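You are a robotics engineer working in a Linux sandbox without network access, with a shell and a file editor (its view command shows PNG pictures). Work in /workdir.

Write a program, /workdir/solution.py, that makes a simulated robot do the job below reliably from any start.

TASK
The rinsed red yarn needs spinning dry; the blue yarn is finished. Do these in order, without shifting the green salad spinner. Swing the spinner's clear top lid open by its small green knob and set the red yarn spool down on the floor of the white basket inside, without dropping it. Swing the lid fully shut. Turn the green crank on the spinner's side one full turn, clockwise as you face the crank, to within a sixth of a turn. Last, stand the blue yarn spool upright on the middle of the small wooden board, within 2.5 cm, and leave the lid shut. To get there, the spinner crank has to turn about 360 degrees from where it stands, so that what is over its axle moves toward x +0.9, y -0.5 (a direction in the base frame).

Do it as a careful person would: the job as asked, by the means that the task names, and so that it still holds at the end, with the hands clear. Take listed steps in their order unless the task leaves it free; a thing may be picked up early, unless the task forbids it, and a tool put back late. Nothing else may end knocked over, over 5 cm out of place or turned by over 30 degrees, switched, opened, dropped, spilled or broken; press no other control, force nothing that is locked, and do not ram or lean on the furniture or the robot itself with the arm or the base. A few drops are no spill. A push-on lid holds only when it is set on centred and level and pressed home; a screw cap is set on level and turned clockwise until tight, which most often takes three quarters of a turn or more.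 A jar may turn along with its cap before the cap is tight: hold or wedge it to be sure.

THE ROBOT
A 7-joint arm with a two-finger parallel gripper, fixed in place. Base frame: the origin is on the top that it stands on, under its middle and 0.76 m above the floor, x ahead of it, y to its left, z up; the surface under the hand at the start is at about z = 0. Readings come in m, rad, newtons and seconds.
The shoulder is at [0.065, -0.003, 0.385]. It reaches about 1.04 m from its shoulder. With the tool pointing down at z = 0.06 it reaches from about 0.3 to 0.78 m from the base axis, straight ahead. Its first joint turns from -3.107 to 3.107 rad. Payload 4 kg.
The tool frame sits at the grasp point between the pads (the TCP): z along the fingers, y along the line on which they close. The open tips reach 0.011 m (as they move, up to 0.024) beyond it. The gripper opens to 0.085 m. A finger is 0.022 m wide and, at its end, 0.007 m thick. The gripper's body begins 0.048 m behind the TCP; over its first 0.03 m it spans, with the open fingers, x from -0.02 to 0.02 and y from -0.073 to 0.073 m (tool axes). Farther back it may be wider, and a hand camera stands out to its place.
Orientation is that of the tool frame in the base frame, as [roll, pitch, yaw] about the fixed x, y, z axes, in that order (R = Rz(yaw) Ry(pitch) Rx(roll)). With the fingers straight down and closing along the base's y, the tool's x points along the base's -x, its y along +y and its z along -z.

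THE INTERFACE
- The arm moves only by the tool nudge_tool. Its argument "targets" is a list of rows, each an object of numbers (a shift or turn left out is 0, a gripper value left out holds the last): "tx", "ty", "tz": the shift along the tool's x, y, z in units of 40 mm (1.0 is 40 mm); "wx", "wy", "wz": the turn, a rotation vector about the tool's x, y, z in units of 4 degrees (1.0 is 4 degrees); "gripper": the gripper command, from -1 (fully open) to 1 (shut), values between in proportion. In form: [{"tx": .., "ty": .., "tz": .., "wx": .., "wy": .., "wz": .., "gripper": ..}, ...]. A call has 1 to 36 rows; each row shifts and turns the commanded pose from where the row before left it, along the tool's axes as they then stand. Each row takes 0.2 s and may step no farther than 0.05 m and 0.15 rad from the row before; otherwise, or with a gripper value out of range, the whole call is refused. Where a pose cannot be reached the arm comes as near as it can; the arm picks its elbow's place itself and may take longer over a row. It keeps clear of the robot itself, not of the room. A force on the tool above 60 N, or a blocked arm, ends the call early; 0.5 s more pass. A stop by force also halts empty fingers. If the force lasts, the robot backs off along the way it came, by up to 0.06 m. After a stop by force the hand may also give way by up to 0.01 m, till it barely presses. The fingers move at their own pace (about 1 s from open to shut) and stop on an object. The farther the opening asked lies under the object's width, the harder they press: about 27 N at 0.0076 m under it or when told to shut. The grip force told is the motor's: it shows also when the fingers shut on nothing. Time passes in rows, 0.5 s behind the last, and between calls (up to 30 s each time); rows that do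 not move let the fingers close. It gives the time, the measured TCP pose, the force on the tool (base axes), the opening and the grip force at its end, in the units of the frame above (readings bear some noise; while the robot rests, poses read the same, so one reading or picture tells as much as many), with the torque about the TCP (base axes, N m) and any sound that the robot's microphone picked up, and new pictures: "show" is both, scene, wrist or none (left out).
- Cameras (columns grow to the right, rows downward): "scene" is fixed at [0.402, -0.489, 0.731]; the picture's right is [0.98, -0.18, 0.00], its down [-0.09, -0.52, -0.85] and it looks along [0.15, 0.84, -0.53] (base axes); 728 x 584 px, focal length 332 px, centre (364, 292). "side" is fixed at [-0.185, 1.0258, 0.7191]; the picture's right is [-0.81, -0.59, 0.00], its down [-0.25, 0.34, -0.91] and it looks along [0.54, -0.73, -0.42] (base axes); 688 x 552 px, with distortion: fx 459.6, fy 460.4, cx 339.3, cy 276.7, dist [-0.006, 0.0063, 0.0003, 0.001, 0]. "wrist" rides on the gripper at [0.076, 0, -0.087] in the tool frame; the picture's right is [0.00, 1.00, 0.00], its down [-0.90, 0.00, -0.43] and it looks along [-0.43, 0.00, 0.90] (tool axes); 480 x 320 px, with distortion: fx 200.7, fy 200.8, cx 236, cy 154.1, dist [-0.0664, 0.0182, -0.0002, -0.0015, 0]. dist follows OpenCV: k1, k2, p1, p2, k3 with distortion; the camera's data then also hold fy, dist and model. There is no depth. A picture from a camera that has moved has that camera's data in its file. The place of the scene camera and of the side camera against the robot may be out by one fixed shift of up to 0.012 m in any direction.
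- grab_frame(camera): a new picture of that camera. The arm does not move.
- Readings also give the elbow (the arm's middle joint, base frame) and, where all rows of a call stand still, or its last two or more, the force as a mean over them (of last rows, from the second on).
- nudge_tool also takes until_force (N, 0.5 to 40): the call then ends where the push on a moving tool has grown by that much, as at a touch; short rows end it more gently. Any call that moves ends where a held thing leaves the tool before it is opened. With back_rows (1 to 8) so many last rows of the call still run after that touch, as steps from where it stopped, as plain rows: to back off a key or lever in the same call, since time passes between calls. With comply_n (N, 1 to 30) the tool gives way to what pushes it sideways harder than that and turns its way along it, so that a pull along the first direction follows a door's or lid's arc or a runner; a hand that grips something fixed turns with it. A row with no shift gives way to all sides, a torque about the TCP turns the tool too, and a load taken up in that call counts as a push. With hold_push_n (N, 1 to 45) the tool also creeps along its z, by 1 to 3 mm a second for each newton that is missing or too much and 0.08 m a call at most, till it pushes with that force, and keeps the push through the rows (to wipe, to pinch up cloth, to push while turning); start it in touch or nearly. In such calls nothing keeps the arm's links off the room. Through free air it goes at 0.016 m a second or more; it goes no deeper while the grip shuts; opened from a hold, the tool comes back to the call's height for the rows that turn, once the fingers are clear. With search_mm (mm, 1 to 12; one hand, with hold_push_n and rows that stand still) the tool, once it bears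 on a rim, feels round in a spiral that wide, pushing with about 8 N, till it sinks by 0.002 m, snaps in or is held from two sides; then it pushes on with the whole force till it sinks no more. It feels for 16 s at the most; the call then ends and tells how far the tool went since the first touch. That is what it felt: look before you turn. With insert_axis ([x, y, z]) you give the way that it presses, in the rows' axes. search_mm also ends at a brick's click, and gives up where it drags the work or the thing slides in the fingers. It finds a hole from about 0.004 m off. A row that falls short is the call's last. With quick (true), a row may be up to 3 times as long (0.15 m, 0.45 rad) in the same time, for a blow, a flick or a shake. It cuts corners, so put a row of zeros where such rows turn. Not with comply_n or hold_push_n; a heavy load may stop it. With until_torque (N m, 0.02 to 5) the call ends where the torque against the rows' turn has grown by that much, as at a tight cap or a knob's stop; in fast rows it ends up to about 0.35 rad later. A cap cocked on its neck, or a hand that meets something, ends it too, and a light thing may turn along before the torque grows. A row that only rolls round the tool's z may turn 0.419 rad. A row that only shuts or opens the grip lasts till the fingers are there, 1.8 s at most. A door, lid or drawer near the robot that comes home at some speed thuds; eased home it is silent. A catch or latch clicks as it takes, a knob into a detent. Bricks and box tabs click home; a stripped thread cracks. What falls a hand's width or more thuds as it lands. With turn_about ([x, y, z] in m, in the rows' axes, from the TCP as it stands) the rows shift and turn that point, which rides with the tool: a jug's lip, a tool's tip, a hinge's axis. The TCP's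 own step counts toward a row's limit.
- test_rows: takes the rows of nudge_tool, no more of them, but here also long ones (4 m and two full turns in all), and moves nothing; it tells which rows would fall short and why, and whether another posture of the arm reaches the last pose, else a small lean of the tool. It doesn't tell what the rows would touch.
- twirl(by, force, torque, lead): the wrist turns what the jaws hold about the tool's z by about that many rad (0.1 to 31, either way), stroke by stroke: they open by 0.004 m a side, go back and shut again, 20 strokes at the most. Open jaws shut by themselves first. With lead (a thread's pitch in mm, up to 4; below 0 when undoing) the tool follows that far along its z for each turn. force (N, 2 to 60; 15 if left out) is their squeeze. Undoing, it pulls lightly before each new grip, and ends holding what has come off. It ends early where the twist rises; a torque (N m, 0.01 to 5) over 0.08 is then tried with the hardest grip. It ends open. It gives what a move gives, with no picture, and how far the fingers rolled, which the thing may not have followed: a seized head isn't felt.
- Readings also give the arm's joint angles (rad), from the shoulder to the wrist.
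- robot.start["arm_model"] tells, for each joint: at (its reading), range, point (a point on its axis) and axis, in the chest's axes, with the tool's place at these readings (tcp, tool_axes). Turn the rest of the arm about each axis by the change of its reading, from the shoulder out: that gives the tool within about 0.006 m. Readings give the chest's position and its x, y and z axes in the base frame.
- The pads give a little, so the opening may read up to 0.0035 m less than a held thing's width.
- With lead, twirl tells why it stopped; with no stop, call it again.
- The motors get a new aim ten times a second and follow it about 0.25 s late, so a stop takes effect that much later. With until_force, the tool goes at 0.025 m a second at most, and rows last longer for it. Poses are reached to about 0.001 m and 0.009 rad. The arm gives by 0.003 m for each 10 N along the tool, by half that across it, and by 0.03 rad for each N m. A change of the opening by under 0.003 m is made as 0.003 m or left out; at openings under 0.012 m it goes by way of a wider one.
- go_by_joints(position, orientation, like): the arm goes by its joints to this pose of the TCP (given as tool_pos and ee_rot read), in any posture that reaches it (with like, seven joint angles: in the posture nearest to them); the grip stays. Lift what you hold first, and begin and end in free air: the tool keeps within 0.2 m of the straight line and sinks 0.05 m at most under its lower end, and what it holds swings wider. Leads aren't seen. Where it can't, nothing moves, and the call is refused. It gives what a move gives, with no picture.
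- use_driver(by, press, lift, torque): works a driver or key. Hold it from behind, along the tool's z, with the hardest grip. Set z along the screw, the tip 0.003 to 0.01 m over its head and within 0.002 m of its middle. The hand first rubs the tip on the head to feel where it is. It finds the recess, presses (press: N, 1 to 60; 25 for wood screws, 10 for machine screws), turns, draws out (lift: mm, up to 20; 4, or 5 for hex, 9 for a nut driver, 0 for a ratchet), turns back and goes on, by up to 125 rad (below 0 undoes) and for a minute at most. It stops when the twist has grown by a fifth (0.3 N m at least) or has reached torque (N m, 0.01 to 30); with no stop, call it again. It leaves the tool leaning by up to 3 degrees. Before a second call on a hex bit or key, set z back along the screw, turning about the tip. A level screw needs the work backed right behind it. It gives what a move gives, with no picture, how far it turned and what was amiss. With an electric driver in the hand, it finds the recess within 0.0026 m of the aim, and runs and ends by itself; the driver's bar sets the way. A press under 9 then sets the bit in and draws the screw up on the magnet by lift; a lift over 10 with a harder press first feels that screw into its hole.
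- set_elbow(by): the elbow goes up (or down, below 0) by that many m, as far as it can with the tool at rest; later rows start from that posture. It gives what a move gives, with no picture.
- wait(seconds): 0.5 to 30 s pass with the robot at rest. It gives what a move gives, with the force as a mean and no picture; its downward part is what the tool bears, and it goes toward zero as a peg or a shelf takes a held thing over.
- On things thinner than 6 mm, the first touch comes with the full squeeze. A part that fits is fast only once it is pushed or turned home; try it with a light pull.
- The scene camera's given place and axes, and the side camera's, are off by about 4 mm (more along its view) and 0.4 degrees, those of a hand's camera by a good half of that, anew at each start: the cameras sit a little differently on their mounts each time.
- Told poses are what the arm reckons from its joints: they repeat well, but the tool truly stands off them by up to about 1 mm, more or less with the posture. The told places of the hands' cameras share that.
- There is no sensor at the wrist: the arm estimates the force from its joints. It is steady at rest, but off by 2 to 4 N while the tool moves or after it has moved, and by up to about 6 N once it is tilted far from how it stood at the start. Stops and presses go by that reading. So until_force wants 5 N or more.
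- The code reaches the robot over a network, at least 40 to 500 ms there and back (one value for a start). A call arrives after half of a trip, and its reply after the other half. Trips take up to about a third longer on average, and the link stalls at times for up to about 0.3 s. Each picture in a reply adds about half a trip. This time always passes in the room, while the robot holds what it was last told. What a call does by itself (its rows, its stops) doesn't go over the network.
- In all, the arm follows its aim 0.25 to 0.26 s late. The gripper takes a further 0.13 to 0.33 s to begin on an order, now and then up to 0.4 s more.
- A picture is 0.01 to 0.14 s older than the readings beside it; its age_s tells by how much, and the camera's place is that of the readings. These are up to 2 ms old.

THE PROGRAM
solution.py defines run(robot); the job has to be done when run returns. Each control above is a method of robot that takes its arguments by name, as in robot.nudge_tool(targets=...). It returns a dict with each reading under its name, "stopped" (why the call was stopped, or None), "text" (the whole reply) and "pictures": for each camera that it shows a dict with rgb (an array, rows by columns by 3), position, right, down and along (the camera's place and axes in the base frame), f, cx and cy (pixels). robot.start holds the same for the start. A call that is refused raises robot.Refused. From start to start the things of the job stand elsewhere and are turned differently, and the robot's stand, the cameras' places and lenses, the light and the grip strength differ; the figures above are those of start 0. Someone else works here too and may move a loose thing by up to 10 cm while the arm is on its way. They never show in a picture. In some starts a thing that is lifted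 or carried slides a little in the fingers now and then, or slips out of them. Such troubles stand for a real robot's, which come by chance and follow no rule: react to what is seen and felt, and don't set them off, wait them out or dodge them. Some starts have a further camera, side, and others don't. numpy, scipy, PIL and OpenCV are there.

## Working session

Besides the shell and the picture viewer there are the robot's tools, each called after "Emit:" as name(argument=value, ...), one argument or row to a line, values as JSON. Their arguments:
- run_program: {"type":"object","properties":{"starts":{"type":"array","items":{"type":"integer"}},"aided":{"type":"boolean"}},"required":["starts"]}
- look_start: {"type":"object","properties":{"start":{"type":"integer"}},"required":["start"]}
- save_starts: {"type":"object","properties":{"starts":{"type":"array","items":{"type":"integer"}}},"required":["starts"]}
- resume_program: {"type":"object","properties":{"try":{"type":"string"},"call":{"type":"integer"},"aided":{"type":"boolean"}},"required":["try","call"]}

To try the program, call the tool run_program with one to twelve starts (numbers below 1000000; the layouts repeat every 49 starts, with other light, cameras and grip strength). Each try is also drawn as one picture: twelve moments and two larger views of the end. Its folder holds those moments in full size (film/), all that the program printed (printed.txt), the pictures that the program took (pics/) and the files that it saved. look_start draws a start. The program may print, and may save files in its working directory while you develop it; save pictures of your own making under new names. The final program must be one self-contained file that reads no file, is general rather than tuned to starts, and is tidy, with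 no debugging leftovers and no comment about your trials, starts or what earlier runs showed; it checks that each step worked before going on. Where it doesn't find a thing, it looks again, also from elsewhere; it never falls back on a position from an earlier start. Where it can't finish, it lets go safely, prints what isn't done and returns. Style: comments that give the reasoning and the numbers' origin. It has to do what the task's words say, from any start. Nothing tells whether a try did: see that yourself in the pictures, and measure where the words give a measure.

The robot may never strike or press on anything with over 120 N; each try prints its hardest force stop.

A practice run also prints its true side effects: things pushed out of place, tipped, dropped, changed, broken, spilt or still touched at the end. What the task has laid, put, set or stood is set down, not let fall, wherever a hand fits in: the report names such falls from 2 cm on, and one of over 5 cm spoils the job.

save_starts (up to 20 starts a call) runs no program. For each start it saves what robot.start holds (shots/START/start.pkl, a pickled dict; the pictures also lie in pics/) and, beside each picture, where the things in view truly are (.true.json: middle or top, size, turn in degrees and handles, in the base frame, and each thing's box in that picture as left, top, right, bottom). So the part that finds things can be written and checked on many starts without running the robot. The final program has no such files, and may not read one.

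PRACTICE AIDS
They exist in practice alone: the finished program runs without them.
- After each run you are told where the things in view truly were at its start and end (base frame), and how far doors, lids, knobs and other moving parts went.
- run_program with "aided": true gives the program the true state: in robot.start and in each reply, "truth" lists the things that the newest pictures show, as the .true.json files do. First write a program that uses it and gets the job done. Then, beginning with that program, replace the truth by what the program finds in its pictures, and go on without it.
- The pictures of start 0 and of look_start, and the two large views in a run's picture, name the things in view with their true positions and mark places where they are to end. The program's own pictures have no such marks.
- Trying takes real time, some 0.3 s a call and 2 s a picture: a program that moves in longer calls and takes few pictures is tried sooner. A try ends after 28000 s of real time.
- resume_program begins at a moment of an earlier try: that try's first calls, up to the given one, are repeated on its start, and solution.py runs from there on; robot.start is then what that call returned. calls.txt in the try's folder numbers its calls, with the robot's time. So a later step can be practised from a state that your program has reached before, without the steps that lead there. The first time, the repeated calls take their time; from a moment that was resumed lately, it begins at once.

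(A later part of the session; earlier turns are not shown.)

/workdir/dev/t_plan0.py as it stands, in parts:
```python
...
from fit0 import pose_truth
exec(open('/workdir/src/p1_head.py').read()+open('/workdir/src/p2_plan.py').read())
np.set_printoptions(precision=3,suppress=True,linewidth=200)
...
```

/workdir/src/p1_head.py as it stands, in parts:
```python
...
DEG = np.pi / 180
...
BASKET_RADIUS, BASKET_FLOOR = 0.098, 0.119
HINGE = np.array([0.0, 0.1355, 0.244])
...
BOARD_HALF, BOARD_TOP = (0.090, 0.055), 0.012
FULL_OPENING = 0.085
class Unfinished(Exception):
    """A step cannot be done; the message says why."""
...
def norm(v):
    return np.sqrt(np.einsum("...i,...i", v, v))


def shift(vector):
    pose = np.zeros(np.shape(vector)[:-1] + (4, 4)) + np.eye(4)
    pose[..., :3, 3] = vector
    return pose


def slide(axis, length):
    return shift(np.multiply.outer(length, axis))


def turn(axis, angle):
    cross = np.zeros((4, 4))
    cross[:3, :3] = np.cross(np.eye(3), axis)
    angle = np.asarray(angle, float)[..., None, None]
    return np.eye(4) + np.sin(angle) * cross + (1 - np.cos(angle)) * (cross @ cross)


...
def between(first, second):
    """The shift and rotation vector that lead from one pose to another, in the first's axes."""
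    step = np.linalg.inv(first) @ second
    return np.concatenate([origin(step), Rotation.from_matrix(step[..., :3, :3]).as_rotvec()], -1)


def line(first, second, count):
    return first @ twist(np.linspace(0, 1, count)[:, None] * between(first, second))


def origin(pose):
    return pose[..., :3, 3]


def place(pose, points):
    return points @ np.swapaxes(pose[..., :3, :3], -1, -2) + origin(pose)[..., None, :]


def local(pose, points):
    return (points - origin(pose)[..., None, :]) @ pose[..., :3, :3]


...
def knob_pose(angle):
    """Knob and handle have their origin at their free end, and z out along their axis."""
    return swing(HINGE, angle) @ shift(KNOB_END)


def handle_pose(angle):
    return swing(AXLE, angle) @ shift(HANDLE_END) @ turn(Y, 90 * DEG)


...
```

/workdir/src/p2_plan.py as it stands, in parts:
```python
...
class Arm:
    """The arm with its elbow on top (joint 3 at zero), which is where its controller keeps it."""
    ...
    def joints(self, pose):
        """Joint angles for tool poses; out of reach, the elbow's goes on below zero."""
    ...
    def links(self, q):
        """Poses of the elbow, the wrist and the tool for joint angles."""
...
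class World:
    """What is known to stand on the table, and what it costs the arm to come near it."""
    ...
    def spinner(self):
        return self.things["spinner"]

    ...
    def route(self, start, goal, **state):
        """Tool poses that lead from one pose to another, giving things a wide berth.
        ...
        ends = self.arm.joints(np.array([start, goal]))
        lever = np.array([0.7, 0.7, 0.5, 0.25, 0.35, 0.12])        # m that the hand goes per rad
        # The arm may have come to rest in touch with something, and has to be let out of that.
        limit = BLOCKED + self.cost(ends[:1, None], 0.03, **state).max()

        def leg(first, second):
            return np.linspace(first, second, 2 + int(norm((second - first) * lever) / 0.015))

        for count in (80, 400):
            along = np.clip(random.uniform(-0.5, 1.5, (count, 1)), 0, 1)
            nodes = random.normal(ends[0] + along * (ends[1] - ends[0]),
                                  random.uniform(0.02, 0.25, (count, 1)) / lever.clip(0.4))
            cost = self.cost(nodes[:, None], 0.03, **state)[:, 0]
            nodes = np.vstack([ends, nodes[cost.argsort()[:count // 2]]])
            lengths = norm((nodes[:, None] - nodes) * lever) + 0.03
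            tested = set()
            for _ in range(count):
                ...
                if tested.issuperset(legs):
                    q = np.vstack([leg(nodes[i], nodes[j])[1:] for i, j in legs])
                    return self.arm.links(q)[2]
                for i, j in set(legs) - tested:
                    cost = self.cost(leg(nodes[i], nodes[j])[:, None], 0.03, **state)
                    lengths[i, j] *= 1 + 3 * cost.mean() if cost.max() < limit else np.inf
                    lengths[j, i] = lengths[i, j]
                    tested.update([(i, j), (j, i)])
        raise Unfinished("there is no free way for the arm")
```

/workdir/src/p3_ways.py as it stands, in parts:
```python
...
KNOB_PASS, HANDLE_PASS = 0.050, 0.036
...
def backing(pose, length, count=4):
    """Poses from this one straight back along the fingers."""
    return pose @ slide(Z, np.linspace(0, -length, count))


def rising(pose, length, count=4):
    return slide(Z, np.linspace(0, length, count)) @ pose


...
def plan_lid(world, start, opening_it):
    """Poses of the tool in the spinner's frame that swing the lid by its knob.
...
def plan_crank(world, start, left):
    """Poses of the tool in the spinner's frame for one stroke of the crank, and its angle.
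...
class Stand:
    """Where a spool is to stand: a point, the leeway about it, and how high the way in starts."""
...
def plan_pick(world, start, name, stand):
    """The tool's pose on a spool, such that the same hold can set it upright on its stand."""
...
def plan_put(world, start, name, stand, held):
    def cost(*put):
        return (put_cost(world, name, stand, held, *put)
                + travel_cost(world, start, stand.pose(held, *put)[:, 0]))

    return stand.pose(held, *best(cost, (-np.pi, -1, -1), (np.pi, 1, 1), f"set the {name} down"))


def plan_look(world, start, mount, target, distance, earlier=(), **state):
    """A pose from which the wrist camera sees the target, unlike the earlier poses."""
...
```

```bash
cd /workdir && python - <<'EOF'
s=open('/workdir/src/p2_plan.py').read()
a=s.index("        for count in (80, 400):"); b=s.index('        raise Unfinished("there is no free way')
s=s[:a]+'''        for count in (100, 300):
            along = np.clip(random.uniform(-0.5, 1.5, (count, 1)), 0, 1)
            nodes = random.normal(ends[0] + along * (ends[1] - ends[0]),
                                  random.uniform(0.02, 0.25, (count, 1)) / lever.clip(0.4))
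            cost = self.cost(nodes[:, None], 0.03, **state)[:, 0]
            nodes = np.vstack([ends, nodes[cost.argsort()[:count // 3]]])
            lengths = norm((nodes[:, None] - nodes) * lever) + 0.03
            cost = self.cost(nodes[:, None], 0.03, **state).clip(0, 3)
            weights, tested = lengths * (1 + cost + cost.T), set()
            while True:
                total, before = dijkstra(weights, indices=1, return_predecessors=True)
                if np.isinf(total[0]):
                    break
                path = [0]
                while path[-1] != 1:
                    path.append(before[path[-1]])
                legs = list(zip(path, path[1:]))
                if tested.issuperset(legs):
                    q = np.vstack([leg(nodes[i], nodes[j])[1:] for i, j in legs])
                    return self.arm.links(q)[2]
                for i, j in set(legs) - tested:
                    cost = self.cost(leg(nodes[i], nodes[j])[:, None], 0.03, **state)
                    factor = 1 + 3 * cost.mean() if cost.max() < limit else np.inf
                    weights[i, j] = weights[j, i] = lengths[i, j] * factor
                    tested.update([(i, j), (j, i)])
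'''+s[b:]
open('/workdir/src/p2_plan.py','w').write(s)
EOF
cd dev && (OMP_NUM_THREADS=1 python t_plan1.py 0 1 2 6 & OMP_NUM_THREADS=1 python t_plan1.py 10 23 31 32; wait)
```

```text
10 10s L0.2/26 L0.4/34 L1.0/27 lid[-152   19   48   92] 1.5/42 red tilt 6 0.2/13/50 lid[-136   58   50    0] 1.5/86 
     crank 49(96,2.1/91) 48(100,0.9/58) 40(104,1.0/62) 32(103,1.4/50) 53(97,1.5/28) 52(96,1.7/63) 22(95,2.5/26) 23(95,2.8/7) 20(98,3.1/51) 20(97,1.6/21) blu tilt -13 0.2/9/40
0 10s L0.3/38 L0.4/40 L1.0/27 lid[180 -68 -79  92] 2.1/63 red tilt 7 0.3/36/40 lid[180 -79 -68   0] 2.1/110 
     crank 60(40,0.3/45) 60(33,0.3/56) 60(-10,0.1/30) 60(-17,0.2/13) 60(-30,0.2/28) 60(40,0.6/54) blu tilt 5 0.2/13/47
23 10s L0.3/54 L0.5/40 L1.0/19 lid[-74   3   3  92] 1.2/37 !!!! the arm has no room to carry the red spool [-0.749  1.141 -0.874  0.031 -1.209 -0.002  0.702] 567 lid[28  1  1  0] 1.3/70 
     crank 43(77,1.9/70) 60(37,0.3/60) 60(18,0.2/40) 60(-23,0.4/40) 32(-57,1.5/35) 34(77,2.3/74) 35(77,2.1/51) 36(84,1.0/39) blu tilt 24 0.4/28/53
1 11s L0.3/47 L0.5/35 L1.1/15 lid[-71   9  10  92] 0.9/35 red tilt -7 0.3/14/51 lid[-62  12  11   0] 1.0/106 
     crank 51(70,1.7/61) 60(33,0.5/71) 60(-18,0.3/48) 60(-31,0.3/37) 60(-55,0.3/44) 60(65,0.8/72) 9(64,0.6/8) blu tilt -17 0.3/11/55
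31 8s L0.3/35 L0.5/34 L1.0/15 lid[-97  13  95  89] 5.5/46 red tilt -3 0.2/11/83 lid[-87  96  14   0] 4.5/74 
     crank 60(71,0.6/85) 60(46,0.3/73) 60(45,0.2/54) 60(47,0.2/39) 60(45,0.2/39) 60(41,0.4/41) blu tilt 25 0.4/25/18
2 9s L0.3/29 L0.4/32 L0.9/20 lid[  2 -52 -57  92] 1.5/40 red tilt 7 0.3/36/56 lid[  1 -58 -57   0] 1.5/80 
     crank 60(64,0.4/79) 60(67,0.1/28) 60(61,0.2/49) 60(60,0.2/49) 60(57,0.3/55) 60(76,0.8/71) blu tilt -17 0.3/18/49
32 10s L0.3/39 L0.6/39 L1.0/17 lid[-83   5   5  92] 1.2/33 !!!! the arm has no room to carry the red spool [-0.073 -2.315  0.564  0.025 -0.355 -0.671 -0.126] 1347 lid[-82   5   5   0] 1.5/157 
     crank 60(39,0.7/87) 60(31,0.3/32) 60(7,0.2/29) 59(-17,0.5/17) 10(-41,2.3/22) 8(-52,2.8/12) 8(-67,3.6/28) !!!! the arm has no room to turn the crank [-0.559 -1.2    0.     0.14 ] 266 blu tilt 7 0.2/16/27
6 9s L0.4/45 L0.7/32 L2.0/34 lid[-180   56   60   92] 1.7/66 red tilt 26 0.7/12/51 lid[163  55  55   0] 1.4/88 
     crank 10(105,4.4/123) 19(106,3.0/19) 35(110,1.8/36) 42(111,1.1/52) 41(110,1.1/52) 29(107,1.6/33) 18(104,2.2/27) 18(105,2.7/9) 17(104,3.1/8) 14(103,3.8/6) 13(102,4.7/4) 14(136,5.8/127) !!!! the arm has no room to turn the crank [ 0.445  2.352 -0.007  0.232] 270 blu tilt -39 0.7/22/90
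```

```bash
cd /workdir && cat > src/p5_hand.py <<'EOF'


# ---------------------------------------------------------------------------- moving the robot

class Hand:
    """The robot's controls in terms of tool poses."""

    ROW_UNITS = np.array([0.04] * 3 + [4 * DEG] * 3)
    ROW_KEYS = ("tx", "ty", "tz", "wx", "wy", "wz")

    def __init__(self, robot):
        self.robot = robot
        self.take(robot.start)

    def take(self, reply):
        self.reply, self.opening = reply, reply["opening"]
        self.pose = shift(reply["tool_pos"])
        self.pose[:3, :3] = Rotation.from_euler("xyz", reply["ee_rot"]).as_matrix()

    def follow(self, poses, step, start=None, **options):
        """Goes through the poses in rows of at most step m; tells whether it got to their end.

        Rows count from the robot's last aim.  In free air that is the measured pose; where a grip
        may have bent the arm, it has to be given as start.
        """
        way = [self.pose if start is None else start]
        for pose in poses:
            six = between(way[-1], pose)
            count = max(norm(six[:3]) / step, norm(six[3:]) / min(7 * step, 0.14))
            way.extend(line(way[-1], pose, 2 + int(count))[1:])
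        rows = between(np.array(way[:-1]), np.array(way[1:])) / self.ROW_UNITS
        rows = [dict(zip(self.ROW_KEYS, row)) for row in rows.tolist()]
        for first in range(0, len(rows), 36):
            self.take(self.robot.nudge_tool(targets=rows[first:first + 36], **options))
            miss = between(self.pose, way[min(first + 36, len(rows))])
            if self.reply["stopped"] or norm(miss[:3]) > 0.012 or norm(miss[3:]) > 0.08:
                return False
        return True

    def grip(self, opening):
        command = float(np.clip(1 - 2 * opening / FULL_OPENING, -1, 1))
        self.take(self.robot.nudge_tool(targets=[{"gripper": command}]))

    def holds(self, width, slack=0.0035):
        """The pads give by up to 0.0035; on nothing the fingers go on to the opening asked."""
        return width - slack < self.opening < width + 0.003

    def raise_elbow(self, arm):
        """Brings the arm into the posture that the plans assume, with the tool where it is."""
        q = arm.joints(self.pose)
        if abs(self.reply["joint angles"][2]) > 0.3 and (q > arm.LOW).all() and (q < arm.HIGH).all():
            self.take(self.robot.go_by_joints(position=self.reply["tool_pos"],
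                                              orientation=self.reply["ee_rot"],
                                              like=np.insert(q, 2, 0).tolist()))

    def pictures(self, *cameras):
        found = {}
        for camera in cameras:
            self.take(self.robot.grab_frame(camera=camera))
            found.update(self.reply["pictures"])
        return found
EOF
cat > dev/aided1.py <<'EOF'


import pickle, time
np.set_printoptions(precision=4,suppress=True,linewidth=200)
class Spy:
    def __init__(s,robot):
        s.r=robot; s.start=robot.start; s.Refused=robot.Refused; s.n=0; s.arm=Arm(robot.start); s.shots=[]; s.tag='start'; s.log=open('log.txt','w')
        s.truth={}; s.note(robot.start,'start',{})
    def note(s,d,name,k):
        T=shift(d['tool_pos']); T[:3,:3]=Rotation.from_euler('xyz',d['ee_rot']).as_matrix()
        e=norm(origin(s.arm.links(s.arm.joints(T))[0])-d['elbow'])
        extra=[l for l in d['text'].split('\n') if l.split(':')[0] not in ('t','tool_pos','ee_rot','ft_force','wrist_torque','opening','finger_force','joint angles','elbow','chest position','chest axes','mean force') and not l.startswith('joints allow')]
        print(s.n,s.tag,name,len(k.get('targets',[])),'t',d['t'],d['tool_pos'],'F',d['ft_force'],'T',d['wrist_torque'],'op',d['opening'],d['finger_force'],'q',d['joint angles'],'elb %.3f'%e,d['stopped'] or '',extra or '',file=s.log,flush=True)
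        if d.get('pictures'): s.shots.append((s.n,s.tag,d))
    def __getattr__(s,name):
        f=getattr(s.r,name)
        def call(**k):
            d=f(**k); s.n+=1; s.note(d,name,k); return d
        return call
def run(robot):
    robot=Spy(robot)
    try: go(robot)
    finally:
        pickle.dump([(n,t,{k:({c:{a:b for a,b in p.items() if a!='rgb'} for c,p in v.items()} if k=='pictures' else v) for k,v in d.items()}) for n,t,d in robot.shots],open('shots.pkl','wb'))
def go(robot):
    hand=Hand(robot); w=World(Arm(robot.start)); c=robot.start['pictures']['wrist']
    cam=shift(c['position']); cam[:3,:3]=np.array([c['right'],c['down'],c['along']]).T
    mount=np.linalg.inv(hand.pose)@cam; cams=list(robot.start['pictures'])
    def P(*a): print(*a); print('#',*a,file=robot.log,flush=True)
    def update(th,pics,first=False):
        lid=[t for t in th if t['name']=='spinner lid']; cr=[t for t in th if t['name']=='spinner crank']
        if lid and cr:
            lid,cr=lid[0],cr[0]; la,ca=lid['now']*DEG,cr['now']*DEG
            A=np.array([HINGE,origin(knob_pose(la)@slide(Z,-.012)),[.142,0,0],origin(handle_pose(ca)@slide(Z,-.0295))])[:,:2]@[1,1j]
            B=np.array([lid['pivot'],lid['handles'][0],cr['pivot'],cr['handles'][0]])[:,:2]@[1,1j]
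            yaw=np.angle(((B-B.mean())*(A-A.mean()).conj()).sum()); o=B.mean()-np.exp(1j*yaw)*A.mean()
            w.things['spinner']=shift([o.real,o.imag,lid['pivot'][2]-.244])@turn(Z,yaw); w.lid,w.crank=la,ca
        sp=[t for t in th if t['name']=='yarn spool']
        if first:
            def redness(t):
                r=0
                for c in pics.values():
                    p=np.array(t['centre'])-c['position']; u=(c['cx']+c['f']*p@c['right']/(p@c['along']),c['cy']+c['f']*p@c['down']/(p@c['along']))
                    if 0<=u[0]<c['rgb'].shape[1] and 0<=u[1]<c['rgb'].shape[0]: px=c['rgb'][int(u[1]),int(u[0])].astype(float); r+=px[0]-px[1]
                return r
            sp.sort(key=redness); w.things['blue spool']=shift(sp[0]['centre']); w.things['red spool']=shift(sp[1]['centre'])
        else:
            for t in sp:
                near=[n for n in ('red spool','blue spool') if n in w.things and norm(origin(w.things[n])-t['centre'])<.13]
                if near:
                    n=min(near,key=lambda n:norm(origin(w.things[n])-t['centre']))
                    if norm(origin(w.things[n])-t['centre'])>.006: P('moved',n,origin(w.things[n]),t['centre'],t['tilt'])
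                    w.things[n]=shift(t['centre'])
        for b in th:
            if b['name']=='breakfast board':
                if not first and norm(origin(w.things['board'])[:2]-b['centre'][:2])>.006: P('moved board',b['centre'])
                w.things['board']=shift(np.r_[b['centre'][:2],w.table])@turn(Z,(b['yaw']+90)*DEG)
    update(robot.start['truth'],robot.start['pictures'],True); S0=w.spinner
    def state(): e=between(S0,w.spinner); return 'shift %s yaw %.1f lid %.1f crank %.1f'%(np.round(e[:3]*1000,1),e[5]/DEG,w.lid/DEG,w.crank/DEG)
    def look(tag,*names):
        robot.tag=tag; th={}
        for c in names or cams:
            hand.pictures(c)
            for t in hand.reply['truth']: th[t['name'],tuple(t.get('centre',()))]=t
        update(list(th.values()),None)
        print('#',state(),file=robot.log)
    def must(ok,what):
        if not ok: raise Unfinished(what+str(hand.reply['stopped']))
    def travel(goal,**k):
        robot.tag='travel'
        must(hand.follow(w.route(hand.pose,goal,opening=hand.opening,**k)[::-2][::-1],.035),'travel')
    def lid(op):
        st,goal=plan_lid(w,hand.pose,op); hand.grip(KNOB_PASS); travel(backing(w.spinner@st[0],.06)[-1]); look('lid hover','wrist','scene')
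        st=w.spinner@st; must(hand.follow(st[:1],.01),'lid in'); hand.grip(.018); must(hand.holds(.026),'knob')
        robot.tag='swing'; must(hand.follow(st[1:],.015,st[0]),'swing'); hand.grip(KNOB_PASS)
        must(hand.follow([backing(st[-1],.06)[-1]],.015),'lid out'); w.lid=goal; look('lid after','wrist','scene'); P('lid',state())
    def carry(name,stand):
        hand.grip(.085); travel(plan_look(w,hand.pose,mount,origin(w.things[name]),.25)); look('look '+name)
        for i in range(3):
            pose,held=plan_pick(w,hand.pose,name,stand()); was=w.things[name]; travel(backing(pose,.1)[-1]); look('hover '+name,'wrist')
            if norm(origin(was)-origin(w.things[name]))<.003: break
        must(hand.follow([pose],.012),'in'); look('around '+name,'wrist'); hand.grip(0); P('grip',hand.opening,np.degrees(np.arccos(-pose[2,2])).round(),origin(held)); del w.things[name]
        must(hand.follow(rising(pose,.08,2)[1:],.015),'lift'); look('lifted '+name,'wrist')
        if name[0]=='b':
            travel(plan_look(w,hand.pose,mount,stand().point,.3,held=held,opening=.06),held=held); look('look board')
        pose=plan_put(w,hand.pose,name,stand(),held); travel(rising(pose,stand().lift)[-1],held=held); look('over '+name,'wrist','scene')
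        tr=[t for t in hand.reply['truth'] if t['name']=='yarn spool' and norm(t['centre']-origin(hand.pose))<.08]
        P('in hand',hand.opening,[(local(hand.pose,np.array([t['centre']]))[0]-origin(held),t['tilt']) for t in tr])
        hand.follow([slide(Z,.025)@pose],.015); hand.follow([slide(Z,-.012)@pose],.002,until_force=7)
        P('touch',hand.reply['stopped'],origin(hand.pose)-origin(pose),hand.reply['ft_force']); w.things[name]=hand.pose@held
        hand.grip(.085); must(hand.follow([backing(hand.pose,.1)[-1]],.015),'out'); look('put '+name,'wrist','scene'); P(state())
    hand.follow([shift([0,0,max(0,w.table+.4-hand.pose[2,3])])@hand.pose],.04); hand.raise_elbow(w.arm)
    e=[]
    for i in range(3):
        e.append(plan_look(w,hand.pose,mount,origin(w.spinner)+.2*Z,.35,e)); travel(e[-1]); look('survey',*(['wrist'] if i else []))
    lid(True)
    carry('red spool',lambda:Stand(origin(w.spinner)+BASKET_FLOOR*Z,.025,.15))
    lid(False)
    hand.grip(HANDLE_PASS); travel(plan_look(w,hand.pose,mount,place(w.spinner,np.array([[.18,0,.09]]))[0],.27)); look('look crank')
    while w.crank<2*np.pi-.1:
        st,sw=plan_crank(w,hand.pose,2*np.pi-w.crank); travel(backing(w.spinner@st[0],.05)[-1]); look('crank hover','wrist'); 
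        st=w.spinner@st; must(hand.follow(st[:1],.01),'crank in'); hand.grip(.014); must(hand.holds(.022),'handle')
        robot.tag='stroke'; must(hand.follow(st[1:],.012,st[0]),'stroke'); hand.grip(HANDLE_PASS)
        must(hand.follow([backing(st[-1],.05)[-1]],.015),'crank out'); w.crank+=sw; look('crank after','scene')
    P('crank',state())
    carry('blue spool',lambda:Stand(origin(w.things['board'])+BOARD_TOP*Z,0,.08))
    travel(plan_look(w,hand.pose,mount,origin(w.things['board']),.3)); look('end')
EOF
cat src/p1_head.py src/p2_plan.py src/p3_ways.py src/p5_hand.py dev/aided1.py > solution.py
```

```text
(no output)
```

Emit:
run_program(
  starts=[1,2],
  aided=true,
)

```text
start 1: the program crashed; ended at 7 s after 3 calls; force stops 0; side effects: none; picture: runs/007_start1/film.png
truly, at the start (base frame, m): spinner lid middle [0.352, 0.38, 0.246], turned to -0.0 degrees (shut 0.0, open 95.0); yarn spool middle [0.616, 0.24, 0.045], turned -138.0 degrees; spinner basket top [0.353, 0.377, 0.119], turned -161.0 degrees; spinner crank middle [0.188, 0.32, 0.045], turned to -0.0 degrees (shut 0.0, open 360.0); yarn spool middle [0.389, -0.023, 0.045], turned -66.0 degrees; breakfast board middle [0.808, -0.026, 0.006], turned 69.0 degrees
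truly, at the end (base frame, m): spinner lid middle [0.352, 0.38, 0.246], turned to -0.0 degrees (shut 0.0, open 95.0); yarn spool middle [0.616, 0.24, 0.045], turned -138.0 degrees; spinner basket top [0.353, 0.377, 0.119], turned -161.0 degrees; spinner crank middle [0.188, 0.32, 0.045], turned to -0.0 degrees (shut 0.0, open 360.0); yarn spool middle [0.389, -0.023, 0.045], turned -66.0 degrees; breakfast board middle [0.808, -0.026, 0.006], turned 69.0 degrees; spinner basket middle [0.353, 0.377, 0.146], turned to -0.0 degrees (shut 0.0, open 360.0); salad spinner middle [0.351, 0.374, 0.125], turned -161.0 degrees
truly, parts that move: spinner lid turns from 0 (shut) to 95 (open) degrees: -0 at the start, -0 to -0 on the way, -0 at the end; spinner crank turns from 0 (shut) to 360 (open) degrees: -0 at the start, -0 to -0 on the way, -0 at the end; spinner basket turns from 0 (shut) to 360 (open) degrees: -0 at the start, -0 to -0 on the way, -0 at the end
Traceback (most recent call last):
  File "solution.py", line 600, in run
    try: go(robot)
         ~~^^^^^^^
  File "solution.py", line 673, in go
    e.append(plan_look(w,hand.pose,mount,origin(w.spinner)+.2*Z,.35,e)); travel(e[-1]); look('survey',*(['wrist'] if i else []))
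                                                                                        ~~~~^^^^^^^^^^^^^^^^^^^^^^^^^^^^^^^^^^^^
  File "solution.py", line 641, in look
    hand.pictures(c)
    ~~~~~~~~~~~~~^^^
  File "solution.py", line 576, in pictures
    self.take(self.robot.grab_frame(camera=camera))
              ~~~~~~~~~~~~~~~~~~~~~^^^^^^^^^^^^^^^
  File "solution.py", line 596, in call
    d=f(**k); s.n+=1; s.note(d,name,k); return d
                      ~~~~~~^^^^^^^^^^
  File "solution.py", line 588, in note
    T=shift(d['tool_pos']); T[:3,:3]=Rotation.from_euler('xyz',d['ee_rot']).as_matrix()
            ~^^^^^^^^^^^^
KeyError: 'tool_pos'

start 2: the program crashed; ended at 6 s after 3 calls; force stops 0; side effects: none; picture: runs/007_start2/film.png
truly, at the start (base frame, m): spinner lid middle [0.463, 0.33, 0.246], turned to -0.0 degrees (shut 0.0, open 95.0); yarn spool middle [0.751, 0.036, 0.045], turned 35.0 degrees; spinner basket top [0.461, 0.328, 0.119], turned 126.0 degrees; spinner crank middle [0.358, 0.469, 0.045], turned to -0.0 degrees (shut 0.0, open 360.0); yarn spool middle [0.365, -0.078, 0.045], turned 34.0 degrees; breakfast board middle [0.653, -0.274, 0.006], turned 62.0 degrees
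truly, at the end (base frame, m): spinner lid middle [0.463, 0.33, 0.246], turned to -0.0 degrees (shut 0.0, open 95.0); yarn spool middle [0.751, 0.036, 0.045], turned 35.0 degrees; spinner basket top [0.461, 0.328, 0.119], turned 126.0 degrees; spinner crank middle [0.358, 0.469, 0.045], turned to -0.0 degrees (shut 0.0, open 360.0); yarn spool middle [0.365, -0.078, 0.045], turned 34.0 degrees; breakfast board middle [0.653, -0.274, 0.006], turned 62.0 degrees; spinner basket middle [0.461, 0.328, 0.146], turned to -0.0 degrees (shut 0.0, open 360.0); salad spinner middle [0.458, 0.329, 0.125], turned 126.0 degrees
truly, parts that move: spinner lid turns from 0 (shut) to 95 (open) degrees: -0 at the start, -0 to -0 on the way, -0 at the end; spinner crank turns from 0 (shut) to 360 (open) degrees: -0 at the start, -0 to -0 on the way, -0 at the end; spinner basket turns from 0 (shut) to 360 (open) degrees: -0 at the start, -0 to -0 on the way, -0 at the end
Traceback (most recent call last):
  File "solution.py", line 600, in run
    try: go(robot)
         ~~^^^^^^^
  File "solution.py", line 673, in go
    e.append(plan_look(w,hand.pose,mount,origin(w.spinner)+.2*Z,.35,e)); travel(e[-1]); look('survey',*(['wrist'] if i else []))
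                                                                                        ~~~~^^^^^^^^^^^^^^^^^^^^^^^^^^^^^^^^^^^^
  File "solution.py", line 641, in look
    hand.pictures(c)
    ~~~~~~~~~~~~~^^^
  File "solution.py", line 576, in pictures
    self.take(self.robot.grab_frame(camera=camera))
              ~~~~~~~~~~~~~~~~~~~~~^^^^^^^^^^^^^^^
  File "solution.py", line 596, in call
    d=f(**k); s.n+=1; s.note(d,name,k); return d
                      ~~~~~~^^^^^^^^^^
  File "solution.py", line 588, in note
    T=shift(d['tool_pos']); T[:3,:3]=Rotation.from_euler('xyz',d['ee_rot']).as_matrix()
            ~^^^^^^^^^^^^
KeyError: 'tool_pos'
```

```bash
cd /workdir && python - <<'EOF'
s=open('src/p5_hand.py').read()
s=s[:s.index("    def pictures(")]+'''    def pictures(self, *cameras):
        return {name: self.robot.grab_frame(camera=name)["pictures"][name] for name in cameras}
'''
open('src/p5_hand.py','w').write(s)
s=open('dev/aided1.py').read()
s=s.replace("        T=shift(d['tool_pos'])","        if 'tool_pos' not in d:\n            if s.n<5: print(d.keys(),d['text'])\n            d={**s.last,**d,'text':''}\n        s.last=d\n        T=shift(d['tool_pos'])")
s=s.replace("hand.reply['truth']","robot.last['truth']")
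open('dev/aided1.py','w').write(s)
EOF
cat src/p1_head.py src/p2_plan.py src/p3_ways.py src/p5_hand.py dev/aided1.py > solution.py; wc -l src/*
```

```text
  150 src/p1_head.py
  200 src/p2_plan.py
  167 src/p3_ways.py
   57 src/p5_hand.py
  574 total
```

Emit:
run_program(
  starts=[1,2],
  aided=true,
)

```text
start 1: the program crashed; ended at 53 s after 28 calls; force stops 0; side effects: none; picture: runs/008_start1/film.png
truly, at the start (base frame, m): spinner lid middle [0.352, 0.38, 0.246], turned to -0.0 degrees (shut 0.0, open 95.0); yarn spool middle [0.616, 0.24, 0.045], turned -138.0 degrees; spinner basket top [0.353, 0.377, 0.119], turned -161.0 degrees; spinner crank middle [0.188, 0.32, 0.045], turned to -0.0 degrees (shut 0.0, open 360.0); yarn spool middle [0.389, -0.023, 0.045], turned -66.0 degrees; breakfast board middle [0.808, -0.026, 0.006], turned 69.0 degrees
truly, at the end (base frame, m): spinner lid middle [0.352, 0.379, 0.246], turned to -0.0 degrees (shut 0.0, open 95.0); yarn spool middle [0.617, 0.24, 0.045], turned -137.0 degrees; spinner basket top [0.353, 0.376, 0.119], turned -161.0 degrees; spinner crank middle [0.188, 0.319, 0.045], turned to -0.0 degrees (shut 0.0, open 360.0); yarn spool middle [0.389, -0.023, 0.045], turned -66.0 degrees; breakfast board middle [0.808, -0.026, 0.006], turned 69.0 degrees; salad spinner middle [0.351, 0.373, 0.125], turned -161.0 degrees; spinner basket middle [0.353, 0.376, 0.146], turned to -0.0 degrees (shut 0.0, open 360.0)
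truly, parts that move: spinner lid turns from 0 (shut) to 95 (open) degrees: -0 at the start, -0 to 92.5 on the way, -0 at the end; spinner crank turns from 0 (shut) to 360 (open) degrees: -0 at the start, -0 to -0 on the way, -0 at the end; spinner basket turns from 0 (shut) to 360 (open) degrees: -0 at the start, -0 to -0 on the way, -0 at the end; spinner basket turns from 0 (shut) to 360 (open) degrees: -0 at the start, -0 to -0 on the way, -0 at the end; spinner basket turns from 0 (shut) to 360 (open) degrees: -0 at the start, -0 to -0 on the way, -0 at the end
dict_keys(['stopped', 'text', 'taken', 'truth', 'pictures']) taken
dict_keys(['stopped', 'text', 'taken', 'truth', 'pictures']) taken
lid shift [0.1 0.1 0. ] yaw -0.0 lid 92.5 crank -0.0
Traceback (most recent call last):
  File "solution.py", line 600, in run
    try: go(robot)
         ~~^^^^^^^
  File "solution.py", line 675, in go
    carry('red spool',lambda:Stand(origin(w.spinner)+BASKET_FLOOR*Z,.025,.15))
    ~~~~~^^^^^^^^^^^^^^^^^^^^^^^^^^^^^^^^^^^^^^^^^^^^^^^^^^^^^^^^^^^^^^^^^^^^^
  File "solution.py", line 660, in carry
    must(hand.follow([pose],.012),'in'); look('around '+name,'wrist'); hand.grip(0); P('grip',hand.opening,np.degrees(np.arccos(-pose[2,2])).round(),origin(held)); del w.things[name]
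    ~~~~^^^^^^^^^^^^^^^^^^^^^^^^^^^^^^^
  File "solution.py", line 646, in must
    if not ok: raise Unfinished(what+str(hand.reply['stopped']))
               ^^^^^^^^^^^^^^^^^^^^^^^^^^^^^^^^^^^^^^^^^^^^^^^^^
<run_path>.Unfinished: instopped in row 9: the arm was blocked; the commanded pose is now the measured one

start 2: the program ran to its end; ended at 287 s after 137 calls; force stops 0; side effects: none; picture: runs/008_start2/film.png
truly, at the start (base frame, m): spinner lid middle [0.463, 0.33, 0.246], turned to -0.0 degrees (shut 0.0, open 95.0); yarn spool middle [0.751, 0.036, 0.045], turned 35.0 degrees; spinner basket top [0.461, 0.328, 0.119], turned 126.0 degrees; spinner crank middle [0.358, 0.469, 0.045], turned to -0.0 degrees (shut 0.0, open 360.0); yarn spool middle [0.365, -0.078, 0.045], turned 34.0 degrees; breakfast board middle [0.653, -0.274, 0.006], turned 62.0 degrees
truly, at the end (base frame, m): spinner lid middle [0.459, 0.331, 0.246], turned to -0.0 degrees (shut 0.0, open 95.0); yarn spool middle [0.458, 0.331, 0.164], turned 80.0 degrees; spinner basket top [0.457, 0.329, 0.119], turned 114.0 degrees; spinner crank middle [0.354, 0.47, 0.045], turned to 358.1 degrees (shut 0.0, open 360.0); yarn spool middle [0.654, -0.272, 0.057], turned 120.0 degrees; breakfast board middle [0.653, -0.274, 0.006], turned 62.0 degrees
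truly, parts that move: spinner lid turns from 0 (shut) to 95 (open) degrees: -0 at the start, -0 to 92.5 on the way, -0 at the end; spinner crank turns from 0 (shut) to 360 (open) degrees: -0 at the start, -0.1 to 358.1 on the way, 358.1 at the end; spinner basket turns from 0 (shut) to 360 (open) degrees: -0 at the start, -0 to -0 on the way, 0 at the end; spinner basket turns from 0 (shut) to 360 (open) degrees: -0 at the start, -0 to -0 on the way, -0 at the end; spinner basket turns from 0 (shut) to 360 (open) degrees: 0 at the start, -0.5 to 2148.7 on the way, 2148.4 at the end; spinner basket turns from 0 (shut) to 360 (open) degrees: 1069.6 at the start, 1068.2 to 1070.1 on the way, 1068.2 at the end
dict_keys(['stopped', 'text', 'taken', 'truth', 'pictures']) taken
dict_keys(['stopped', 'text', 'taken', 'truth', 'pictures']) taken
lid shift [3.1 2.4 0. ] yaw -0.2 lid 91.7 crank -0.0
grip 0.0592 8.0 [-0.0035  0.      0.0282]
in hand 0.0592 [(array([-0.0002,  0.0003,  0.0002]), 0)]
touch stopped in row 16: the force on the tool changed by as much as was asked; the commanded pose now lies on the row's line, as far along as the tool got [ 0.0005 -0.0001  0.0007] [-0.6, -0.5, 0.5]
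shift [3.2 2.5 0. ] yaw -0.3 lid 92.5 crank -0.1
lid shift [3.2 2.8 0. ] yaw -0.4 lid -0.0 crank -0.1
crank shift [3.2 3.1 0. ] yaw -0.5 lid -0.0 crank 358.1
grip 0.058 16.0 [0.0067 0.     0.0267]
in hand 0.058 [(array([ 0.0006, -0.0002, -0.0005]), 0)]
touch stopped in row 16: the force on the tool changed by as much as was asked; the commanded pose now lies on the row's line, as far along as the tool got [ 0.0005  0.0008 -0.0006] [-0.4, 0.8, 1.7]
shift [3.2 3.1 0. ] yaw -0.5 lid -0.0 crank 358.1
```

```bash
cd /workdir; cut -c1-260 runs/008_start1/log.txt; ls runs/008_start2 runs/008_start2/pics | head -80
```

```text
0 start start 0 t 0.0 [0.2283, 0.298, 0.608] F [0.0, 0.0, 0.0] T [0.0, 0.0, 0.0] op 0.0851 0.1 q [1.107, 0.117, 0.066, 1.08, -0.007, 1.946, 2.096] elb 0.003  
1 start nudge_tool 1 t 1.3 [0.2282, 0.298, 0.608] F [0.1, 0.3, -0.2] T [-0.03, 0.01, -0.01] op 0.0851 0.0 q [1.107, 0.117, 0.066, 1.08, -0.007, 1.946, 2.096] elb 0.003  
2 travel nudge_tool 24 t 6.8 [0.4386, 0.2631, 0.4072] F [-2.0, 0.7, 2.1] T [-0.22, -0.34, -0.2] op 0.0851 0.1 q [0.449, 0.508, 0.34, 1.386, -0.688, 1.627, 2.004] elb 0.036  
3 survey grab_frame 0 t 6.8 [0.4386, 0.2631, 0.4072] F [-2.0, 0.7, 2.1] T [-0.22, -0.34, -0.2] op 0.0851 0.1 q [0.449, 0.508, 0.34, 1.386, -0.688, 1.627, 2.004] elb 0.036  ['']
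4 survey grab_frame 0 t 6.8 [0.4386, 0.2631, 0.4072] F [-2.0, 0.7, 2.1] T [-0.22, -0.34, -0.2] op 0.0851 0.1 q [0.449, 0.508, 0.34, 1.386, -0.688, 1.627, 2.004] elb 0.036  ['']
5 survey grab_frame 0 t 6.8 [0.4386, 0.2631, 0.4072] F [-2.0, 0.7, 2.1] T [-0.22, -0.34, -0.2] op 0.0851 0.1 q [0.449, 0.508, 0.34, 1.386, -0.688, 1.627, 2.004] elb 0.036  ['']
# shift [0. 0. 0.] yaw -0.0 lid -0.0 crank -0.0
6 travel nudge_tool 34 t 14.8 [0.386, 0.3386, 0.4488] F [0.2, -1.0, -0.4] T [0.22, 0.0, -0.02] op 0.0851 0.0 q [1.267, 0.476, 0.99, 1.297, -0.567, 1.632, -0.946] elb 0.105  
7 survey grab_frame 0 t 14.8 [0.386, 0.3386, 0.4488] F [0.2, -1.0, -0.4] T [0.22, 0.0, -0.02] op 0.0851 0.0 q [1.267, 0.476, 0.99, 1.297, -0.567, 1.632, -0.946] elb 0.105  ['']
# shift [0. 0. 0.] yaw -0.0 lid -0.0 crank -0.0
8 travel nudge_tool 15 t 18.6 [0.4071, 0.3062, 0.4359] F [-1.2, 0.9, 1.0] T [-0.19, -0.17, -0.12] op 0.0851 0.0 q [1.18, 0.613, 1.272, 1.356, -0.86, 1.817, -2.211] elb 0.160  
9 survey grab_frame 0 t 18.6 [0.4071, 0.3062, 0.4359] F [-1.2, 0.9, 1.0] T [-0.19, -0.17, -0.12] op 0.0851 0.0 q [1.18, 0.613, 1.272, 1.356, -0.86, 1.817, -2.211] elb 0.160  ['']
# shift [0. 0. 0.] yaw -0.0 lid -0.0 crank -0.0
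10 survey nudge_tool 1 t 21.0 [0.407, 0.3064, 0.4365] F [-1.5, 0.9, 0.3] T [-0.14, -0.17, -0.19] op 0.0506 0.1 q [1.178, 0.613, 1.271, 1.351, -0.857, 1.82, -2.213] elb 0.161  
11 travel nudge_tool 18 t 25.3 [0.3154, 0.4717, 0.3405] F [0.6, 0.4, 1.4] T [-0.05, 0.07, -0.07] op 0.0506 0.1 q [1.651, 0.819, 1.089, 1.189, -0.536, 1.517, -1.587] elb 0.151  
12 lid hover grab_frame 0 t 25.3 [0.3154, 0.4717, 0.3405] F [0.6, 0.4, 1.4] T [-0.05, 0.07, -0.07] op 0.0506 0.1 q [1.651, 0.819, 1.089, 1.189, -0.536, 1.517, -1.587] elb 0.151  ['']
13 lid hover grab_frame 0 t 25.3 [0.3154, 0.4717, 0.3405] F [0.6, 0.4, 1.4] T [-0.05, 0.07, -0.07] op 0.0506 0.1 q [1.651, 0.819, 1.089, 1.189, -0.536, 1.517, -1.587] elb 0.151  ['']
# shift [0. 0. 0.] yaw -0.0 lid -0.0 crank -0.0
14 lid hover nudge_tool 6 t 27.3 [0.3213, 0.4634, 0.2816] F [-0.9, -0.8, 2.9] T [0.08, -0.2, -0.06] op 0.0506 0.2 q [1.662, 0.864, 1.073, 1.332, -0.586, 1.358, -1.532] elb 0.165  
15 lid hover nudge_tool 1 t 29.4 [0.3214, 0.4635, 0.2816] F [-0.2, 1.0, 3.2] T [-0.34, 0.08, -0.14] op 0.0259 36.8 q [1.66, 0.864, 1.073, 1.33, -0.586, 1.36, -1.532] elb 0.165  
16 swing nudge_tool 35 t 37.0 [0.4107, 0.2039, 0.4719] F [0.8, 3.3, 7.3] T [-0.01, -0.19, -0.39] op 0.0259 36.8 q [0.148, 0.613, 0.534, 1.831, -1.225, 2.058, -0.204] elb 0.080  
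17 swing nudge_tool 1 t 38.8 [0.4109, 0.2036, 0.4718] F [-1.4, 2.6, 1.0] T [-0.22, -0.22, -0.37] op 0.0499 0.0 q [0.147, 0.613, 0.532, 1.831, -1.225, 2.058, -0.202] elb 0.081  
18 swing nudge_tool 4 t 40.2 [0.4264, 0.1498, 0.4753] F [0.1, 3.0, 1.6] T [-0.3, -0.2, -0.16] op 0.0499 0.1 q [-0.077, 0.621, 0.363, 1.71, -1.122, 2.051, -0.278] elb 0.052  
19 lid after grab_frame 0 t 40.2 [0.4264, 0.1498, 0.4753] F [0.1, 3.0, 1.6] T [-0.3, -0.2, -0.16] op 0.0499 0.1 q [-0.077, 0.621, 0.363, 1.71, -1.122, 2.051, -0.278] elb 0.052  ['']
20 lid after grab_frame 0 t 40.2 [0.4264, 0.1498, 0.4753] F [0.1, 3.0, 1.6] T [-0.3, -0.2, -0.16] op 0.0499 0.1 q [-0.077, 0.621, 0.363, 1.71, -1.122, 2.051, -0.278] elb 0.052  ['']
# shift [0.1 0.1 0. ] yaw -0.0 lid 92.5 crank -0.0
# lid shift [0.1 0.1 0. ] yaw -0.0 lid 92.5 crank -0.0
21 lid after nudge_tool 1 t 42.1 [0.4263, 0.1502, 0.4753] F [-0.3, 3.0, 1.2] T [-0.24, -0.16, -0.21] op 0.0851 0.0 q [-0.072, 0.618, 0.367, 1.709, -1.122, 2.049, -0.286] elb 0.052  
22 travel nudge_tool 20 t 46.8 [0.6167, 0.1916, 0.201] F [-2.5, -0.7, 1.5] T [0.03, -0.59, -0.18] op 0.0851 0.1 q [0.255, 0.883, 0.187, 1.222, -0.508, 1.164, 0.07] elb 0.024  
23 look red spool grab_frame 0 t 46.8 [0.6167, 0.1916, 0.201] F [-2.5, -0.7, 1.5] T [0.03, -0.59, -0.18] op 0.0851 0.1 q [0.255, 0.883, 0.187, 1.222, -0.508, 1.164, 0.07] elb 0.024  ['']
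24 look red spool grab_frame 0 t 46.8 [0.6167, 0.1916, 0.201] F [-2.5, -0.7, 1.5] T [0.03, -0.59, -0.18] op 0.0851 0.1 q [0.255, 0.883, 0.187, 1.222, -0.508, 1.164, 0.07] elb 0.024  ['']
25 look red spool grab_frame 0 t 46.8 [0.6167, 0.1916, 0.201] F [-2.5, -0.7, 1.5] T [0.03, -0.59, -0.18] op 0.0851 0.1 q [0.255, 0.883, 0.187, 1.222, -0.508, 1.164, 0.07] elb 0.024  ['']
# shift [0.1 0.1 0. ] yaw -0.0 lid 92.5 crank -0.0
26 travel nudge_tool 7 t 50.5 [0.6239, 0.2312, 0.1739] F [-0.9, -0.9, 0.8] T [0.06, -0.16, -0.06] op 0.0851 0.0 q [0.543, 0.983, 0.48, 1.117, -0.543, 1.21, -0.876] elb 0.069  
27 hover red spool grab_frame 0 t 50.5 [0.6239, 0.2312, 0.1739] F [-0.9, -0.9, 0.8] T [0.06, -0.16, -0.06] op 0.0851 0.0 q [0.543, 0.983, 0.48, 1.117, -0.543, 1.21, -0.876] elb 0.069  ['']
# shift [0.1 0.1 0. ] yaw -0.0 lid 92.5 crank -0.0
28 hover red spool nudge_tool 9 t 53.3 [0.624, 0.2426, 0.0902] F [-1.3, -0.8, -0.2] T [0.1, -0.1, -0.07] op 0.0851 0.1 q [0.545, 1.093, 0.428, 1.162, -0.579, 1.031, -0.838] elb 0.067 stopped in row 9: the arm was blocked; the commanded pose is now the measured
runs/008_start2:
calls.txt
film
film.png
log.txt
pics
printed.txt
shots.pkl
solution.py

runs/008_start2/pics:
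000_scene.json
000_scene.png
000_side.json
000_side.png
000_wrist.json
000_wrist.png
004_scene.json
004_scene.png
005_wrist.json
005_wrist.png
006_side.json
006_side.png
009_wrist.json
009_wrist.png
012_wrist.json
012_wrist.png
016_wrist.json
016_wrist.png
017_scene.json
017_scene.png
024_wrist.json
024_wrist.png
025_scene.json
025_scene.png
029_scene.json
029_scene.png
030_wrist.json
030_wrist.png
031_side.json
031_side.png
034_wrist.json
034_wrist.png
036_wrist.json
036_wrist.png
040_wrist.json
040_wrist.png
043_wrist.json
043_wrist.png
044_scene.json
044_scene.png
050_wrist.json
050_wrist.png
051_scene.json
051_scene.png
056_wrist.json
056_wrist.png
057_scene.json
057_scene.png
064_wrist.json
064_wrist.png
065_scene.json
065_scene.png
070_scene.json
070_scene.png
071_wrist.json
071_wrist.png
072_side.json
072_side.png
075_wrist.json
075_wrist.png
082_scene.json
082_scene.png
084_wrist.json
084_wrist.png
091_scene.json
091_scene.png
093_wrist.json
093_wrist.png
100_scene.json
```

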